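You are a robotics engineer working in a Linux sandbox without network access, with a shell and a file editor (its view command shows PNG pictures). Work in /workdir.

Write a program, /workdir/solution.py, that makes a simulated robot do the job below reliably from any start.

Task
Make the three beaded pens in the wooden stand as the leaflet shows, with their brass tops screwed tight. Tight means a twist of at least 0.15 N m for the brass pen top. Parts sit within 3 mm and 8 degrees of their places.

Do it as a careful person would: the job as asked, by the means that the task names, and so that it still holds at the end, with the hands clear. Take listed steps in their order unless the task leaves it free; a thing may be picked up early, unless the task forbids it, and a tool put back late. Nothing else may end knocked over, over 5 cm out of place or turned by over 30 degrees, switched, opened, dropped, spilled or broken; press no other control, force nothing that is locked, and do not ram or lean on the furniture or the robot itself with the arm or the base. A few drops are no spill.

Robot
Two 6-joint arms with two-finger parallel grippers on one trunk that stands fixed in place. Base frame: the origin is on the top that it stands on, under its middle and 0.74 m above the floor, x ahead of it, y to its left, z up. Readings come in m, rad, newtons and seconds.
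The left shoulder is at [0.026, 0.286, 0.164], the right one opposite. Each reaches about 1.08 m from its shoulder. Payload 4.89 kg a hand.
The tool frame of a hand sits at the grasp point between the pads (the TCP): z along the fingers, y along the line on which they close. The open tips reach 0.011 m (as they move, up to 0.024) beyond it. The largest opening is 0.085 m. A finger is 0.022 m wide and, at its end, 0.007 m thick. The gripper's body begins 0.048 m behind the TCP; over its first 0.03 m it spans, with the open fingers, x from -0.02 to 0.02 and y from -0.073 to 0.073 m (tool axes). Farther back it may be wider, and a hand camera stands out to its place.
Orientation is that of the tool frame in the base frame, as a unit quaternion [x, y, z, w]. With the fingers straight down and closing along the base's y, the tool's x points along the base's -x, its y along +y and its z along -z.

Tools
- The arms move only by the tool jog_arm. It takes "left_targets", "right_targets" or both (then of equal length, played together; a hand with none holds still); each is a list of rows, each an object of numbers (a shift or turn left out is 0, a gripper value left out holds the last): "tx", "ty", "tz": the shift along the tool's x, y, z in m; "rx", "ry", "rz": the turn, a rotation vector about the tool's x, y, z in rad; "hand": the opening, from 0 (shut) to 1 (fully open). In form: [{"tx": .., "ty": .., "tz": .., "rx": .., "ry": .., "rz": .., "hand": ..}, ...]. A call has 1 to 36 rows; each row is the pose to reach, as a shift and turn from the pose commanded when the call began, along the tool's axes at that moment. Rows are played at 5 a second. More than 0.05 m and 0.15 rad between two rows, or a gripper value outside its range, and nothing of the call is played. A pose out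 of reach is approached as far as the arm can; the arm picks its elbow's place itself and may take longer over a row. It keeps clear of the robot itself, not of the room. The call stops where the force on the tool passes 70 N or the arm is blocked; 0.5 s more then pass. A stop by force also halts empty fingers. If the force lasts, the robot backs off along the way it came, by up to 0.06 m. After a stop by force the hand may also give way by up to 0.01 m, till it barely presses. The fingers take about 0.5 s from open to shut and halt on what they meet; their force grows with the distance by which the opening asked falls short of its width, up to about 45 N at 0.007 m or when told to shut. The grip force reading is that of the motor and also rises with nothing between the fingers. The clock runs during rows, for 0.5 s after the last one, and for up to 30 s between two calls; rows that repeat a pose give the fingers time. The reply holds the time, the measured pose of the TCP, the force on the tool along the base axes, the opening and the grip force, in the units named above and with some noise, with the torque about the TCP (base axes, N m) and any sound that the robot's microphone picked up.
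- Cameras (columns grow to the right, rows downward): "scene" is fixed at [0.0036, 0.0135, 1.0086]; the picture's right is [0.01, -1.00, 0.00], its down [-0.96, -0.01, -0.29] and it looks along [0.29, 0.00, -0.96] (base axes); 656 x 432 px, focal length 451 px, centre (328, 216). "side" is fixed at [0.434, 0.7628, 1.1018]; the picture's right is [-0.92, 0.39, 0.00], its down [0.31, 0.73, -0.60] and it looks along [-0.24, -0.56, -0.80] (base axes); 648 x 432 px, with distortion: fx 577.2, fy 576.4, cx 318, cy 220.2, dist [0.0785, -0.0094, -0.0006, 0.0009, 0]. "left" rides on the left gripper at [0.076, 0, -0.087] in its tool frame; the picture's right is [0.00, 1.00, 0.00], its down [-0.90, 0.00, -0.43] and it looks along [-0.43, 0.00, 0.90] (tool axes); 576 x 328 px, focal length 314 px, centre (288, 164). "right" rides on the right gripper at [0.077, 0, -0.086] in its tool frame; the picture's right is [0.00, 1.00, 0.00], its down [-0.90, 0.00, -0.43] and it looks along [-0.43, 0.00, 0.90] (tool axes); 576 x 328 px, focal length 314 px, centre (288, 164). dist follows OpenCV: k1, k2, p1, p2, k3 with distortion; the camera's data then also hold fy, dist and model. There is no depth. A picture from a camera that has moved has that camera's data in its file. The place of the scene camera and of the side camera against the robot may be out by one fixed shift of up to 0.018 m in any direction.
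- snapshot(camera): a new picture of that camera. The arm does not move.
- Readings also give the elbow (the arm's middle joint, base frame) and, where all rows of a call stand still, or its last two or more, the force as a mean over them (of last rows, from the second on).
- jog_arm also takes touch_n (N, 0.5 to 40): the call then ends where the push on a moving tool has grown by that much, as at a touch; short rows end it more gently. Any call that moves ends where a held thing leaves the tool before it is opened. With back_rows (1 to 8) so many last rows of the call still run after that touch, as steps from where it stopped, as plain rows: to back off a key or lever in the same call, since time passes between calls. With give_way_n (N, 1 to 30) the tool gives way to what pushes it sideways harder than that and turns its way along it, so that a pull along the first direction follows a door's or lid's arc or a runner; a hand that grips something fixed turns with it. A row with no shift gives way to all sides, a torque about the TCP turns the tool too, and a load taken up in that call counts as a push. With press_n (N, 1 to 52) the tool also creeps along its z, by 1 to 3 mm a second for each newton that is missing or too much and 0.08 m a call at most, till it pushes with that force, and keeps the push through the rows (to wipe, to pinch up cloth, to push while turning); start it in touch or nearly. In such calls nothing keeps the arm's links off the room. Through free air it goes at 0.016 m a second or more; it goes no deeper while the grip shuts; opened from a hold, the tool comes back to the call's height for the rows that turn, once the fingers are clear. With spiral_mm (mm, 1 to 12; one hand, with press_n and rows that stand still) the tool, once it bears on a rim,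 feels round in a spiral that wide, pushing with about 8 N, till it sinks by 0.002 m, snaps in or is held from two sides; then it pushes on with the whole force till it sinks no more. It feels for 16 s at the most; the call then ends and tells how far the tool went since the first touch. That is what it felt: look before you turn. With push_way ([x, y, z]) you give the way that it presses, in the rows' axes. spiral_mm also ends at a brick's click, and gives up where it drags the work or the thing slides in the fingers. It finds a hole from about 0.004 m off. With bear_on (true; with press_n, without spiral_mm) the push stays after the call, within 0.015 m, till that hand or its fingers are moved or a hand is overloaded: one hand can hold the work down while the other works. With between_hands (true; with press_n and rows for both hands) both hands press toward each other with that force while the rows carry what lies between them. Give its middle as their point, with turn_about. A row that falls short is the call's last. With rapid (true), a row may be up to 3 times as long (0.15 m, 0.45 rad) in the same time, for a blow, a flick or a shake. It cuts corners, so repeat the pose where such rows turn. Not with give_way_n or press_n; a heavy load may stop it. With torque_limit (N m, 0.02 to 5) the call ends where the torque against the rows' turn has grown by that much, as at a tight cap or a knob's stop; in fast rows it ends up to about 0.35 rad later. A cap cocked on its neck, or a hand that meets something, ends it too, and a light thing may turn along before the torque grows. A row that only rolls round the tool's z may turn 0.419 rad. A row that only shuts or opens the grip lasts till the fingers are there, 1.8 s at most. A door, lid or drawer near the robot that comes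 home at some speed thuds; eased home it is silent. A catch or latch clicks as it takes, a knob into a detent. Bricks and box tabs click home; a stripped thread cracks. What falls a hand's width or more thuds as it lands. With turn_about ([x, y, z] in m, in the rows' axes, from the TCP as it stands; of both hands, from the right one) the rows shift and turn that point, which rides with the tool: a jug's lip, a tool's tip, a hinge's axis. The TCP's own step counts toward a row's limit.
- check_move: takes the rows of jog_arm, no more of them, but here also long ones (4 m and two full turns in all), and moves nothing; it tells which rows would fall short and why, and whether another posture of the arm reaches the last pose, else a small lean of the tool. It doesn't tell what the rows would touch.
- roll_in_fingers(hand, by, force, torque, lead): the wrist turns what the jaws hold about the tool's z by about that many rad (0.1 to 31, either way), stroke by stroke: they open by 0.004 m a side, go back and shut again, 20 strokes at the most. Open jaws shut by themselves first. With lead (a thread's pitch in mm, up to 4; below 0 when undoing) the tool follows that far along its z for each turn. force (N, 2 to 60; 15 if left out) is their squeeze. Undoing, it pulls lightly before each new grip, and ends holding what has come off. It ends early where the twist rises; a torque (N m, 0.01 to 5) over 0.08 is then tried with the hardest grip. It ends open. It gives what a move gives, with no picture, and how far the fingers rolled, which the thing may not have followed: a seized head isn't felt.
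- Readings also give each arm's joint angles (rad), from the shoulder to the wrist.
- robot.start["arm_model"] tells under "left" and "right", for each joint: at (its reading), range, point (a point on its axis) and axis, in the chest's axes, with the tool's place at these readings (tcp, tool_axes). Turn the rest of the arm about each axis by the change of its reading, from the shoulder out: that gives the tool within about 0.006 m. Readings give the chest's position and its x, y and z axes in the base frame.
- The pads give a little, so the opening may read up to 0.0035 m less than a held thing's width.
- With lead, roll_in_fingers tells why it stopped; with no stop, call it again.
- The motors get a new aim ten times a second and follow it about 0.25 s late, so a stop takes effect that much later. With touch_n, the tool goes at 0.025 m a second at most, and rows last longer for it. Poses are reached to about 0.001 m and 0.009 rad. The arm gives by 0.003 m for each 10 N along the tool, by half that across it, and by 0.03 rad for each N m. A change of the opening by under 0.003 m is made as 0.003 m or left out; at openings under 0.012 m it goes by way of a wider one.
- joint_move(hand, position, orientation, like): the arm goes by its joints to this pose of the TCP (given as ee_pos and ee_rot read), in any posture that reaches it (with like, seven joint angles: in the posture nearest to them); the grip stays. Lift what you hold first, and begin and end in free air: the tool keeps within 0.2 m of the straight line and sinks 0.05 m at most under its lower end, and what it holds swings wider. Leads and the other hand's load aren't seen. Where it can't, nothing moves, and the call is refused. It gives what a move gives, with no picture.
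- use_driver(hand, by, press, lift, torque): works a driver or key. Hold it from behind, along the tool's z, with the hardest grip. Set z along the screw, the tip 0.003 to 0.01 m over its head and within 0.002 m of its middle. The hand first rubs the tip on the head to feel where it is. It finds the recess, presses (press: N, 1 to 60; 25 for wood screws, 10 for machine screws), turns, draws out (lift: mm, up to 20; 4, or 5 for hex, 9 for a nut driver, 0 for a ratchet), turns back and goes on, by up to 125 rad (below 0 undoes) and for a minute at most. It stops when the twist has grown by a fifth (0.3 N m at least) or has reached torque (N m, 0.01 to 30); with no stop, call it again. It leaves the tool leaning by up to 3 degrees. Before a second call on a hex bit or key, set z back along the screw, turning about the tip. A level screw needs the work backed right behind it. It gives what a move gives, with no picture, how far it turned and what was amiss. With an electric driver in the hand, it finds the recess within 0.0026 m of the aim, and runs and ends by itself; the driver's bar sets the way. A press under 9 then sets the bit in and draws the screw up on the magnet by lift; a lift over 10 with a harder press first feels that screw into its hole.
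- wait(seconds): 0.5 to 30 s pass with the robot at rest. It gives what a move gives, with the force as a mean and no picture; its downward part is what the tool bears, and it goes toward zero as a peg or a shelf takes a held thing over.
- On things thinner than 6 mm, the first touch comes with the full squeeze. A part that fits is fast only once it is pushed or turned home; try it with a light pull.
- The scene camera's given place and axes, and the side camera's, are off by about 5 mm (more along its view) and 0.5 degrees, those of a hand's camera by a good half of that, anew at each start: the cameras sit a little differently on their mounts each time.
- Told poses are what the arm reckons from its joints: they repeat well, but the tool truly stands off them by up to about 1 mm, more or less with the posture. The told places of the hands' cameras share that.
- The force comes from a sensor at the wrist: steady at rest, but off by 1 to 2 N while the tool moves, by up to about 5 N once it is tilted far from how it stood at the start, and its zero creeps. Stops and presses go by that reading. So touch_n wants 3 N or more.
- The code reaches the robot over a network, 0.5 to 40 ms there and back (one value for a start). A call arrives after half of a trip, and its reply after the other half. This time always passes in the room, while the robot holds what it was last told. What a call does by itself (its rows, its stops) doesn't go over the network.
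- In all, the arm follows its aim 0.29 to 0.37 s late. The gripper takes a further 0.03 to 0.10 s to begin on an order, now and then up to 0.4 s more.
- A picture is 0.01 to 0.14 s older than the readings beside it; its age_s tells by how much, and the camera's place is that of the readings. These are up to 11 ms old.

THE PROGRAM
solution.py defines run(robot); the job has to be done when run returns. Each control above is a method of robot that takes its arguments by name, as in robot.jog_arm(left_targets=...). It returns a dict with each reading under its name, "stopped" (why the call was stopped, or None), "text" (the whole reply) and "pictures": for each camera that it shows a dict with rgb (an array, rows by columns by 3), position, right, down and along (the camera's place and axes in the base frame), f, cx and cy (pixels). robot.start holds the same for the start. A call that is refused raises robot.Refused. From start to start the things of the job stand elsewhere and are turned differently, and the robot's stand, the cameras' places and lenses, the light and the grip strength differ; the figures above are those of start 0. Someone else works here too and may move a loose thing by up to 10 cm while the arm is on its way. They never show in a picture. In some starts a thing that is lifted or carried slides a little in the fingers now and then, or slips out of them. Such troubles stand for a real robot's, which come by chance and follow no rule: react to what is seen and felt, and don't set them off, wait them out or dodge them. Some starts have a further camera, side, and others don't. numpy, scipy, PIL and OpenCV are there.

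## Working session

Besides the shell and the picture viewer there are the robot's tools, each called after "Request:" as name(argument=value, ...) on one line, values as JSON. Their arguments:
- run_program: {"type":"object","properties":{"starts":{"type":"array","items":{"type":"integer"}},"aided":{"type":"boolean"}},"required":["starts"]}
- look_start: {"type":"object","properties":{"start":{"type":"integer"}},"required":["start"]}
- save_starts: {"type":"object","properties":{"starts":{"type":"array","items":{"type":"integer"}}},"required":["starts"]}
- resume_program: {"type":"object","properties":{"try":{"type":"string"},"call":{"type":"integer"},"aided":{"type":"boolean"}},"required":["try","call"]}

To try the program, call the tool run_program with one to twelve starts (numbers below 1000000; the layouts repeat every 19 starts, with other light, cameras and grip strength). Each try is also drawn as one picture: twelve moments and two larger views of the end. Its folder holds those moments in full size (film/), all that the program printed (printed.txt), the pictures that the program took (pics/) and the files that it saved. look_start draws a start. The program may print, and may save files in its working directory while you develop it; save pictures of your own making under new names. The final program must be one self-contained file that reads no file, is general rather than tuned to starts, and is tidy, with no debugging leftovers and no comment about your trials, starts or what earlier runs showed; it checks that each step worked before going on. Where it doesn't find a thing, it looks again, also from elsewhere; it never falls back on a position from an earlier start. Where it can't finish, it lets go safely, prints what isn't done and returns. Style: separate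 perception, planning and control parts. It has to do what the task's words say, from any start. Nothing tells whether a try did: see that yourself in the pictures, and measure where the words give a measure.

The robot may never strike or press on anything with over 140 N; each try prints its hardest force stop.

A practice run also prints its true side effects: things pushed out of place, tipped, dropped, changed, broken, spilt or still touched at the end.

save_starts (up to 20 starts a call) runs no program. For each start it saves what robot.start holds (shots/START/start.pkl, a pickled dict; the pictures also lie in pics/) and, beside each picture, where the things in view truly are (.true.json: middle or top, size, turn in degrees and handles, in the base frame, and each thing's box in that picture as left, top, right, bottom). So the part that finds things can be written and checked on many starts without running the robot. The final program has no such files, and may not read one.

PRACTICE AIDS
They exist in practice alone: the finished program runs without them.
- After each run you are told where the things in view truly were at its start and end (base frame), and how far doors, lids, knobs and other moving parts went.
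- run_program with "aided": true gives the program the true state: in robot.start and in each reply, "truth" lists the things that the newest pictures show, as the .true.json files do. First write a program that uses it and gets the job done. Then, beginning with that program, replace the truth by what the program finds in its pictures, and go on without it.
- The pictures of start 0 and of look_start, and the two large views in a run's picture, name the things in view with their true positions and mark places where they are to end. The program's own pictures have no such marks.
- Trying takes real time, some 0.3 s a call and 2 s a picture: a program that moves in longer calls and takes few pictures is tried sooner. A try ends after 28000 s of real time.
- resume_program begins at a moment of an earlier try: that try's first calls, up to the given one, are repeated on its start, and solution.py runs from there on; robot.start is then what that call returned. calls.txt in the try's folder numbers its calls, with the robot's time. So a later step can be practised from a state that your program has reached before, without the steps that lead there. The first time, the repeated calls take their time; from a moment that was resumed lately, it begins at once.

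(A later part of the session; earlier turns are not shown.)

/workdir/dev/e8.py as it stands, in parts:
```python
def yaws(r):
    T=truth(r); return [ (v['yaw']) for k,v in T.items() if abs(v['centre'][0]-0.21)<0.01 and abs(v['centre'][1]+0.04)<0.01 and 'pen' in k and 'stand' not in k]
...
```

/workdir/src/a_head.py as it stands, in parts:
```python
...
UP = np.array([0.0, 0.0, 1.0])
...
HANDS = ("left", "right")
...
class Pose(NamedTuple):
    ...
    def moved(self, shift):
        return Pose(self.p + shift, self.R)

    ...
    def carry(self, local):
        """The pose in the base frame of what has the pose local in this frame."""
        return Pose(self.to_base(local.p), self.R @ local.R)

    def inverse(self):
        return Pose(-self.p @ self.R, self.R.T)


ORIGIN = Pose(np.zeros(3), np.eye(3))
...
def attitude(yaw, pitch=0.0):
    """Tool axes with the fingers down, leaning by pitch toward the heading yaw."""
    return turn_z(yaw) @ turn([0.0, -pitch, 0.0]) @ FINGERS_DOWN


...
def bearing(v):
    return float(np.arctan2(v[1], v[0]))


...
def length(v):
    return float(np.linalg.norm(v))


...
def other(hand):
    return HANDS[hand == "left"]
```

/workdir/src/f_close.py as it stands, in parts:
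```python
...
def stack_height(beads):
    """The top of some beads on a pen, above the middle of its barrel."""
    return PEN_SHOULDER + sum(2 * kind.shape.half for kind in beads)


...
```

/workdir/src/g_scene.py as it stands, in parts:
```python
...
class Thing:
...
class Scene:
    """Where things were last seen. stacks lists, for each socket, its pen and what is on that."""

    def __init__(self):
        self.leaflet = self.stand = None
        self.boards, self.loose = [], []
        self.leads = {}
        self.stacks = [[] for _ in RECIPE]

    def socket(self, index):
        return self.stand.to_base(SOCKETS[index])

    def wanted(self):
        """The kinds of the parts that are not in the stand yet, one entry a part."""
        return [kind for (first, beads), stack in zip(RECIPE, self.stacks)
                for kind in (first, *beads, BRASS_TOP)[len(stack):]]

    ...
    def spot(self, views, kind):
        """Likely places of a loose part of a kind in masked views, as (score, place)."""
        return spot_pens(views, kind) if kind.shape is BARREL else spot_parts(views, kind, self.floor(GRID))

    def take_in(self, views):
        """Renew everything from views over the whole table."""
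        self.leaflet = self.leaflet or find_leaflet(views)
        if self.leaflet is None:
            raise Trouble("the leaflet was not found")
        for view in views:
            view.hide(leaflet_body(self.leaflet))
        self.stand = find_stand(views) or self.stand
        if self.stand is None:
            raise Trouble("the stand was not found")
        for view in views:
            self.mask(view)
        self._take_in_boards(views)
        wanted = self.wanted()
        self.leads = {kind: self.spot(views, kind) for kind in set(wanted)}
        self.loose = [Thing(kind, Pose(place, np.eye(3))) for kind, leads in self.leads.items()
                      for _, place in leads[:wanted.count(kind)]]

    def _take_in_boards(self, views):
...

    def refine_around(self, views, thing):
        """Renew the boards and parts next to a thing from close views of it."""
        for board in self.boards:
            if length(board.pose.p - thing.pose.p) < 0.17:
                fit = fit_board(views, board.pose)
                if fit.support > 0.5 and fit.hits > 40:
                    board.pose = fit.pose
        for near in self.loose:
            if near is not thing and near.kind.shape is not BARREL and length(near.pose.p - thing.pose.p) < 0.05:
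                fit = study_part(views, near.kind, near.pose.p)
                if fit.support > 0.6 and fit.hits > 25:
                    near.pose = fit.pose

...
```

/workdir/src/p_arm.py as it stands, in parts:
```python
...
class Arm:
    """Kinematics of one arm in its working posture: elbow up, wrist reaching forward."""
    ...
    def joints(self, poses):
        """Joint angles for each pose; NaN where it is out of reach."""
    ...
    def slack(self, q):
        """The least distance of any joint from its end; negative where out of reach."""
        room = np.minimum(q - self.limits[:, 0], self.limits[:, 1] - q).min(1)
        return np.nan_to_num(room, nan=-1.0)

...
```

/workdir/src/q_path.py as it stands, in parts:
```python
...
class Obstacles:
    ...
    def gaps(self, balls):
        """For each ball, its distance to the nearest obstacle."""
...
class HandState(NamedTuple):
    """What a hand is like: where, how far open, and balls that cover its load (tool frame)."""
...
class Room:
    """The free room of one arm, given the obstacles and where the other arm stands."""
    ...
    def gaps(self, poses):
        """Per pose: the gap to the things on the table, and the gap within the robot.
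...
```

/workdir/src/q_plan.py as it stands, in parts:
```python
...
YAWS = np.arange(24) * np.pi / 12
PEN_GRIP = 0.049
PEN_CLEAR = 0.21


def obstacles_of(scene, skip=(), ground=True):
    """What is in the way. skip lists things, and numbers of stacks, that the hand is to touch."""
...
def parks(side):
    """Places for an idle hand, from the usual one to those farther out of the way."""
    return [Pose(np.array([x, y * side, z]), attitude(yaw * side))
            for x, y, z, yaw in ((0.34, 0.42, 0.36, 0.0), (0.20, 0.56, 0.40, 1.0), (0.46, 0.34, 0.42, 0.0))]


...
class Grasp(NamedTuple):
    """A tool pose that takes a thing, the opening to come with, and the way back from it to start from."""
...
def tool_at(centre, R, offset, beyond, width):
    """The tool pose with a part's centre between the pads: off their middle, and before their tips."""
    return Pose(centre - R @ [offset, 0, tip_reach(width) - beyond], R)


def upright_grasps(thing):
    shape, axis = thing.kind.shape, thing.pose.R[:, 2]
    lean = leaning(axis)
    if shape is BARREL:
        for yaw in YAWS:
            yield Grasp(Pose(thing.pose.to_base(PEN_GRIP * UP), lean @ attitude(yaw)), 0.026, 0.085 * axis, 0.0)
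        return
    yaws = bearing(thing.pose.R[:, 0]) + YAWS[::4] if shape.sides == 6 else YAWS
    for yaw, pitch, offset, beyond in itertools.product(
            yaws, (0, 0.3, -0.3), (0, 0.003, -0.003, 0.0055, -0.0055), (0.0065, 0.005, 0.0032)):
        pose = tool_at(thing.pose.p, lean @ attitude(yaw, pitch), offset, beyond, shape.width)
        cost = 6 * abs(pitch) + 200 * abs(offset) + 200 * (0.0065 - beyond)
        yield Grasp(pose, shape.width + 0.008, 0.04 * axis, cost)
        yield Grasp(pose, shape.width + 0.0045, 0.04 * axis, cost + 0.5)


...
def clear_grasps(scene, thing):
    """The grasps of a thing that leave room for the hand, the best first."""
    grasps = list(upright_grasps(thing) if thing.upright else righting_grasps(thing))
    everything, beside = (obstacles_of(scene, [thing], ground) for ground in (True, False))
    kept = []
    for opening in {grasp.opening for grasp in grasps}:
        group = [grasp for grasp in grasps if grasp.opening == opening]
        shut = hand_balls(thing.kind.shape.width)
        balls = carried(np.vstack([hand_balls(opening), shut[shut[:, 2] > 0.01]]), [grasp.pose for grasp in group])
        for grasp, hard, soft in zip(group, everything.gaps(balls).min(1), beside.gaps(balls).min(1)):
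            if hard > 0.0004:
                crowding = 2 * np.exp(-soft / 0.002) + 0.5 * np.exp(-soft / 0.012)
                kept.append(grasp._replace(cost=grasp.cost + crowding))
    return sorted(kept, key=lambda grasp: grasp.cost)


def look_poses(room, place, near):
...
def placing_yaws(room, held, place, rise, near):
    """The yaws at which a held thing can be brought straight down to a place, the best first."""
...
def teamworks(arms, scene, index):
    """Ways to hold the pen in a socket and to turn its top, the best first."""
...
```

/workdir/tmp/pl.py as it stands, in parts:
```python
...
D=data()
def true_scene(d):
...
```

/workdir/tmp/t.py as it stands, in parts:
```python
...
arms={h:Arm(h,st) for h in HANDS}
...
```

```bash
cd /workdir && python3 - <<'E'
import re
def sub(f,a,b,n=1):
    s=open(f).read(); assert s.count(a)>=1,(f,a); open(f,'w').write(s.replace(a,b) if n==0 else s.replace(a,b,n))
# scene
sub('src/g_scene.py','''        self.boards, self.loose = [], []
        self.leads = {}
''','''        self.boards, self.loose = [], []
''')
sub('src/g_scene.py','''        self.leads = {kind: self.spot(views, kind) for kind in set(wanted)}
        self.loose = [Thing(kind, Pose(place, np.eye(3))) for kind, leads in self.leads.items()
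                      for _, place in leads[:wanted.count(kind)]]
''','''        self.loose = []
        for kind in dict.fromkeys(wanted):
            leads = self.spot(views, kind)
            least = 0.6 * min((score for score, _ in leads[:wanted.count(kind)]), default=0)
            self.loose += [Thing(kind, Pose(place, np.eye(3))) for score, place in leads if score > least]
''')
sub('src/g_scene.py','''    def refine_around(self, views, thing):
        """Renew the boards and parts next to a thing from close views of it."""
''','''    def forget(self, doubted):
        self.loose = [thing for thing in self.loose if not doubted(thing)]

    def refine_around(self, views, thing):
        """Renew the boards and parts next to a thing from close views of it."""
        self.forget(lambda near: near is not thing and length((near.pose.p - thing.pose.p)[:2]) < 0.013)
''')
sub('src/g_scene.py','''    """Where things were last seen. stacks lists, for each socket, its pen and what is on that."""''',
'''    """Where things were last seen.

    loose lists the parts that seem to lie about, the likelier first; stacks lists, for each
    socket, the kinds of its pen and of what is on that.
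    """''')
# grasps
sub('src/q_plan.py','''    yaws = bearing(thing.pose.R[:, 0]) + YAWS[::4] if shape.sides == 6 else YAWS
    for yaw, pitch, offset, beyond in itertools.product(
            yaws, (0, 0.3, -0.3), (0, 0.003, -0.003, 0.0055, -0.0055), (0.0065, 0.005, 0.0032)):
        pose = tool_at(thing.pose.p, lean @ attitude(yaw, pitch), offset, beyond, shape.width)
        cost = 6 * abs(pitch) + 200 * abs(offset) + 200 * (0.0065 - beyond)
        yield Grasp(pose, shape.width + 0.008, 0.04 * axis, cost)
        yield Grasp(pose, shape.width + 0.0045, 0.04 * axis, cost + 0.5)
''','''    for spin, pitch in itertools.product(YAWS, (0, 0.3, -0.3)):
        R = lean @ attitude(bearing(thing.pose.R[:, 0]) + spin, pitch)
        by_corners = shape is FACETED and np.cos(6 * spin) < 0.9
        width = shape.width + 0.003 * by_corners
        for offset, beyond in itertools.product((0, 0.003, -0.003, 0.0055, -0.0055), (0.0065, 0.005, 0.0032)):
            pose = tool_at(thing.pose.p, R, offset, beyond, width)
            cost = 6 * abs(pitch) + 200 * abs(offset) + 200 * (0.0065 - beyond) + 2.5 * by_corners
            yield Grasp(pose, width + 0.008, 0.04 * axis, cost)
            yield Grasp(pose, width + 0.0045, 0.04 * axis, cost + 0.5)
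''')
sub('src/q_plan.py','''    """The grasps of a thing that leave room for the hand, the best first."""''','''    """For each attitude of the hand, the best grasp of a thing that leaves room for the fingers."""''')
sub('src/q_plan.py','''    return sorted(kept, key=lambda grasp: grasp.cost)

''','''    worst_first = sorted(kept, key=lambda grasp: -grasp.cost)
    return list({grasp.pose.R.tobytes(): grasp for grasp in worst_first}.values())


class Reach(NamedTuple):
    """A grasp, the hand that makes it, and where the other hand waits."""
    hand: str
    park: Pose
    grasp: Grasp


def rooms(arms, hand, state, obstacles):
    """For each park of the other hand, that park and the room that it leaves."""
    return [(park, Room(arms, hand, state, HandState(park, LOOK_OPENING), obstacles))
            for park in parks(arms[other(hand)].side)]


def reaches(arms, scene, thing, present):
    """Ways to take a thing, the best first; present holds the hands' poses."""
    grasps, obstacles, rated = clear_grasps(scene, thing), obstacles_of(scene, [thing]), []
    poses = [pose for grasp in grasps for pose in (grasp.pose, grasp.pose.moved(grasp.back))]
    for hand in HANDS if grasps else ():
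        q = arms[hand].joints([present[hand], *poses[::2]])
        effort = 0.04 * np.abs(q[1:, 5] - q[0, 5]) + np.maximum(-arms[hand].side * thing.pose.p[1], 0)
        for rank, (park, room) in enumerate(rooms(arms, hand, HandState(ORIGIN, thing.kind.shape.width), obstacles)):
            things, robot = (gap.reshape(-1, 2).min(1) for gap in room.gaps(poses))
            costs = effort + 0.2 * rank + np.exp(-np.maximum(robot, 0) / 0.015)
            rated += [(grasps[k].cost + costs[k], Reach(hand, park, grasps[k]))
                      for k in np.flatnonzero((things > 0) & (robot > Room.ROBOT_MARGIN))]
    return [reach for _, reach in sorted(rated, key=lambda option: option[0])]

''')
sub('src/q_plan.py','PEN_CLEAR = 0.21\n','LOOK_OPENING = 0.040\n')
E
cat > tmp/pl3.py <<'E'
import sys; sys.path.insert(0,'tmp'); sys.path.insert(0,'dev')
from pl import *
for k in map(int,sys.argv[1:]):
    d=D[k]; d['k']=k; sc=true_scene(d); arms={h:Arm(h,d['start']) for h in HANDS}; s='%2d '%k; t0=time.time()
    order=[(i,RECIPE[i][0]) for i in range(3)]+[(i,RECIPE[i][1][l]) for l in range(3) for i in range(3)]+[(i,BRASS_TOP) for i in range(3)]
    pres={h:parks(arms[h].side)[0] for h in HANDS}
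    for i,K in order:
        th=[t for t in sc.loose if t.kind==K][0]; R=reaches(arms,sc,th,pres)
        sc.loose.remove(th)
        if not R: s+='-- '; sc.stacks[i].append(K); continue
        h,pk,g=R[0]; j=[length(p.p-pk.p)<1e-6 for p in parks(arms[other(h)].side)].index(True)
        s+='%s%d%s%.1f'%(h[0],j,':' if th.upright else '*',g.cost)
        if th.upright:
            held=Thing(K,g.pose.inverse().carry(th.pose))
            z=.052 if K.shape is BARREL else .052+stack_height(sc.stacks[i][1:])+K.shape.half
            room=Room(arms,h,HandState(g.pose,K.shape.width+.007),HandState(parks(arms[other(h)].side)[0],.03),obstacles_of(sc,[i]))
            n=len(placing_yaws(room,held,sc.socket(i)*[1,1,0]+z*UP,.08,g.pose))
            if n<8: s+='(%d)'%n
        s+=' '; sc.stacks[i].append(K)
    t1=time.time()
    for i in range(3):
        T=teamworks(arms,sc,i); s+='| %d'%len(T)+(' %s %.1f'%(T[0].holder[0],T[0].yaws[0]-T[0].yaws[1]) if T else '')
    print(s,'t%.0f %.0f'%(t1-t0,time.time()-t1),flush=True)
E
export OMP_NUM_THREADS=1 OPENBLAS_NUM_THREADS=1
(timeout 570 python3 tmp/pl3.py 0 3 7 10 11 12 13 > tmp/o1.txt 2>&1 &) ; timeout 570 python3 tmp/pl3.py 14 15 16 17 18 1 2 > tmp/o2.txt 2>&1; sleep 5; cat tmp/o1.txt tmp/o2.txt
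```

```text
 0 r0:0.1 r0:0.0 r0:0.0 l0:0.4 l0:0.3 l0:2.1 l0:0.3 r0:0.2 r1:2.6 r2:2.6 l0:0.3 l0:0.3 r0:0.1 r0:0.1 l2:0.1 | 11 l 5.8| 2 l 1.6| 12 r 5.8 t23 3
 3 r0:0.1 r0:0.0 r0:0.0 l0:0.4 l0:0.5 r2:0.3 l0:0.3 l0:0.1 -- l0:0.3 l0:0.3 l0:0.4 r0*5.2 r0:0.4 r0:0.5 | 11 l 5.8| 5 l 5.8| 13 r 5.8 t21 3
 7 r0:0.1 r0:0.0 r0:0.0 l0:0.2 r2:0.4 l0:0.3 l0:0.3 l0:1.1 l0:4.0 l0:0.4 l0:0.3 l0:0.4 r0:0.3 r0:0.1 r0:0.4 | 9 r 5.8| 4 r 5.8| 16 l 5.8 t21 4
10 r0:0.1 r0:0.0 r0:0.0 l0:0.4 l0:3.4 l0:0.3 l0:0.3 r2:2.1 l0:0.5 r2:0.5 l0:0.3 l0:0.3 r0:0.1 r0:0.1 r0:0.2 | 13 l 5.8| 3 l 5.8| 12 r 5.8 t20 4
11 r0:0.1 r0:0.0 r0:0.0 l0:0.7 l0:0.3 l0:0.3 l0:0.3 l0:0.4 l0:0.4 r0:0.5 l0:0.3 l0:0.2 l2:0.1 r0:0.5 r0:0.1 | 8 r 5.8| 3 r 5.8| 20 l 5.8 t22 4
12 r0:0.1 r0:0.0 r0:0.0 l0:0.4 l0:2.5 l0:0.3 l0:0.3 l0:0.0 l0:1.0 l0:0.5 l0:0.3 l0:0.4 l0:0.1 l2:0.2 l2:0.1 | 8 l 6.0| 5 l 5.8| 13 l 5.8 t22 3
13 r0:0.1 r0:0.0 r0:0.0 l0:0.4 l0:0.3 l0:0.3 l0:0.3 r2:0.2 l0:0.4 l0:0.3 l0:0.3 l0:0.4 l0:0.1 r0:0.1 r0*8.6 | 14 l 5.8| 7 l 5.8| 16 r 5.8 t22 3
14 r0:0.1 r0:0.0 r0:0.0 l0:0.2 l0:2.5 r0:0.3 l0:0.3 l0:0.4 r2:4.7 l0:0.5 l0:0.3 l0:0.4 l0:0.2 r0:0.1 r0:0.4 | 10 l 5.8| 4 l 5.8| 15 l 5.8 t22 3
15 r0:0.0 r0:0.0 r0:0.0 l0:0.2 r0:0.4 l0:0.3 l0:0.3 l0:0.0 l0:0.4 l0:0.3 l0:0.3 l0:0.4 r0:0.5 r0:0.2 l2:0.2 | 13 l 5.8| 3 r 5.8| 6 r 6.0 t21 4
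16 r0:0.1 r0:0.0 r0:0.0 l0:2.3 l0:0.7 l0:2.1 l0:0.4 l0:0.0 l0:0.3 r1:2.9 l0:0.4 l0:0.3 r0:2.1 l2:0.4 r0:4.0 | 2 l 5.8| 4 l 5.8| 9 r 6.0 t21 2
17 r0:0.1 r0:0.0 r0:0.0 l0:0.4 l0:2.2 l0:0.3 l0:0.3 l0:1.8 l0:2.2 l0:0.3 l0:0.3 l0:0.4 r0:1.2 r0:0.2 r0:0.1 | 14 l 5.8| 5 l 5.8| 12 l 5.8 t23 5
18 r0:0.1 r0:0.0 r0:0.0 l0:0.4 l0:0.4 l0:0.3 l0:0.3 r0:0.0 l0:2.5 l0:0.5 l0:0.3 l0:0.4 l0:0.2 r0:0.1 r0:1.3 | 12 l 5.8| 6 l 5.8| 9 l 5.8 t26 3
 1 r0:0.1 r0:0.0 r0:0.0 l0:0.4 r2:0.3 l0:0.3 l0:0.3 l0:0.5 r2:2.5 l0:0.4 l0:0.3 l0:0.2 l0:0.0 r0:0.1 r0:0.4 | 4 l 5.8| 4 l 5.8| 14 l 5.8 t20 3
 2 r0:0.1 r0:0.0 r0:0.0 l0:0.4 l0:0.5 l0:2.2 l0:0.3 l0:0.0 l0:0.4 l0:3.1 l0:0.3 l0:0.4 l0*1.6 r0:0.1 l2:0.2 | 10 l 5.8| 3 r 6.0| 3 r 5.8 t18 2
```

```bash
cd /workdir && cat > tmp/pl2.py <<'E'
import sys; sys.path.insert(0,'tmp'); sys.path.insert(0,'dev')
from pl import *
np.set_printoptions(precision=2)
k=3
d=D[k]; d['k']=k; sc=true_scene(d); arms={h:Arm(h,d['start']) for h in HANDS}
th=[t for t in sc.loose if 'purple' in t.kind.name][0]
G=clear_grasps(sc,th); ob=obstacles_of(sc,[th])
print(arms['left'].base, arms['left'].limits)
for h in HANDS:
  for pk,room in rooms(arms,h,HandState(ORIGIN,.02),ob)[:(1 if h=='left' else 3)]:
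    P=[p for g in G for p in (g.pose,g.pose.moved(g.back))]
    a,b=(x.reshape(-1,2).min(1) for x in room.gaps(P))
    sl=arms[h].slack(arms[h].joints(P)).reshape(-1,2).min(1)
    o=np.argsort(-b)[:5]
    print(h,[(round(np.degrees(bearing(-G[i].pose.R[:,0]))),round(G[i].cost,1),round(a[i]*1000,1),round(b[i]*1000,1),round(sl[i],2)) for i in o], 'maxslack',sl.max())
E
python3 tmp/pl2.py
```

```text
[0.06 0.42 0.16] [[-2.97  2.97]
 [-1.66  1.95]
 [ 0.03  2.86]
 [-1.15  4.76]
 [-2.97  2.97]
 [-3.05  3.05]]
left [(138, np.float64(5.0), np.float64(0.8), np.float64(7.5), np.float64(0.05)), (153, np.float64(5.0), np.float64(0.8), np.float64(5.4), np.float64(0.06)), (123, np.float64(5.0), np.float64(0.8), np.float64(2.9), np.float64(0.04)), (-57, np.float64(5.0), np.float64(0.8), np.float64(1.3), np.float64(0.04)), (168, np.float64(2.5), np.float64(0.9), np.float64(-6.6), np.float64(0.06))] maxslack 0.058019365425239666
right [(153, np.float64(5.0), np.float64(0.8), np.float64(-41.3), np.float64(1.19)), (168, np.float64(2.5), np.float64(0.9), np.float64(-42.1), np.float64(1.16)), (-177, np.float64(5.0), np.float64(0.8), np.float64(-43.2), np.float64(1.0)), (-162, np.float64(5.0), np.float64(0.8), np.float64(-44.1), np.float64(0.75)), (-87, np.float64(5.0), np.float64(0.8), np.float64(-44.3), np.float64(0.24))] maxslack 1.2509491779025916
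right [(33, np.float64(5.0), np.float64(0.8), np.float64(-24.8), np.float64(1.19)), (18, np.float64(5.0), np.float64(0.8), np.float64(-26.1), np.float64(1.14)), (48, np.float64(2.5), np.float64(0.9), np.float64(-28.4), np.float64(1.23)), (-162, np.float64(5.0), np.float64(0.8), np.float64(-41.3), np.float64(0.92)), (63, np.float64(5.0), np.float64(0.8), np.float64(-42.4), np.float64(1.24))] maxslack 1.2509491779025916
right [(-132, np.float64(2.5), np.float64(0.9), np.float64(-3.9), np.float64(0.27)), (153, np.float64(5.0), np.float64(0.8), np.float64(-4.2), np.float64(1.19)), (-147, np.float64(5.0), np.float64(0.8), np.float64(-4.7), np.float64(0.51)), (168, np.float64(2.5), np.float64(0.9), np.float64(-4.8), np.float64(1.16)), (-162, np.float64(5.0), np.float64(0.8), np.float64(-5.1), np.float64(0.75))] maxslack 1.2509491779025916
```

```bash
cd /workdir && sed -i 's/itertools.product(YAWS, (0, 0.3, -0.3))/itertools.product(YAWS, (0, 0.3, -0.3, 0.52, -0.52))/' src/q_plan.py && cat >> tmp/pl2.py <<'E'
res=[]
P=[p for g in G for p in (g.pose,g.pose.moved(g.back))]
Gs=sorted(G,key=lambda g:g.cost)[:30]; P=[p for g in Gs for p in (g.pose,g.pose.moved(g.back))]
for x,y,z in itertools.product((.3,.38,.46,.52),(.1,.18,.26,.34),(.42,.5,.6)):
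    pk=Pose(np.array([x,y,z]),attitude(0))
    if arms['left'].slack(arms['left'].joints([pk]))[0]<.1: continue
    room=Room(arms,'right',HandState(ORIGIN,.02),HandState(pk,.04),ob)
    a,b=(v.reshape(-1,2).min(1) for v in room.gaps(P))
    res.append((round(b.max()*1000,1),x,y,z,round(Gs[b.argmax()].cost,1)))
print(sorted(res)[::-1][:12])
E
python3 tmp/pl2.py | sed 's/np.float64//g'
```

```text
[0.06 0.42 0.16] [[-2.97  2.97]
 [-1.66  1.95]
 [ 0.03  2.86]
 [-1.15  4.76]
 [-2.97  2.97]
 [-3.05  3.05]]
left [(138, (7.0), (0.7), (45.7), (0.17)), (123, (7.0), (0.7), (39.8), (0.15)), (153, (7.0), (0.7), (37.0), (0.17)), (-72, (4.5), (0.8), (29.7), (0.13)), (108, (4.5), (0.8), (29.7), (0.13))] maxslack 0.17150742005184272
right [(-147, (7.0), (0.7), (-21.8), (0.43)), (-132, (4.5), (0.8), (-22.8), (0.22)), (-162, (6.9), (0.7), (-23.2), (0.65)), (-177, (7.0), (0.7), (-25.6), (0.9)), (168, (4.5), (0.8), (-28.8), (1.13))] maxslack 1.2509491779025916
right [(48, (4.4), (0.8), (-7.0), (1.16)), (63, (6.9), (0.7), (-8.0), (1.15)), (33, (6.9), (0.7), (-9.5), (1.03)), (18, (6.9), (0.7), (-21.6), (0.94)), (33, (5.0), (0.8), (-24.8), (1.19))] maxslack 1.2509491779025916
right [(-177, (7.0), (0.7), (18.4), (0.9)), (-162, (6.9), (0.7), (18.2), (0.65)), (168, (4.5), (0.8), (17.6), (1.13)), (-147, (7.0), (0.7), (17.0), (0.43)), (153, (7.0), (0.7), (15.6), (1.18))] maxslack 1.2509491779025916
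[((38.5), 0.3, 0.1, 0.6, (2.5)), ((38.5), 0.3, 0.1, 0.5, (2.5)), ((38.5), 0.3, 0.1, 0.42, (2.5)), ((38.3), 0.38, 0.1, 0.6, (2.5)), ((38.3), 0.38, 0.1, 0.5, (2.5)), ((38.3), 0.38, 0.1, 0.42, (2.5)), ((37.1), 0.46, 0.1, 0.6, (2.5)), ((37.1), 0.46, 0.1, 0.5, (2.5)), ((37.1), 0.46, 0.1, 0.42, (2.5)), ((35.3), 0.3, 0.18, 0.6, (2.5)), ((35.3), 0.3, 0.18, 0.5, (2.5)), ((34.5), 0.52, 0.1, 0.5, (2.5))]
```

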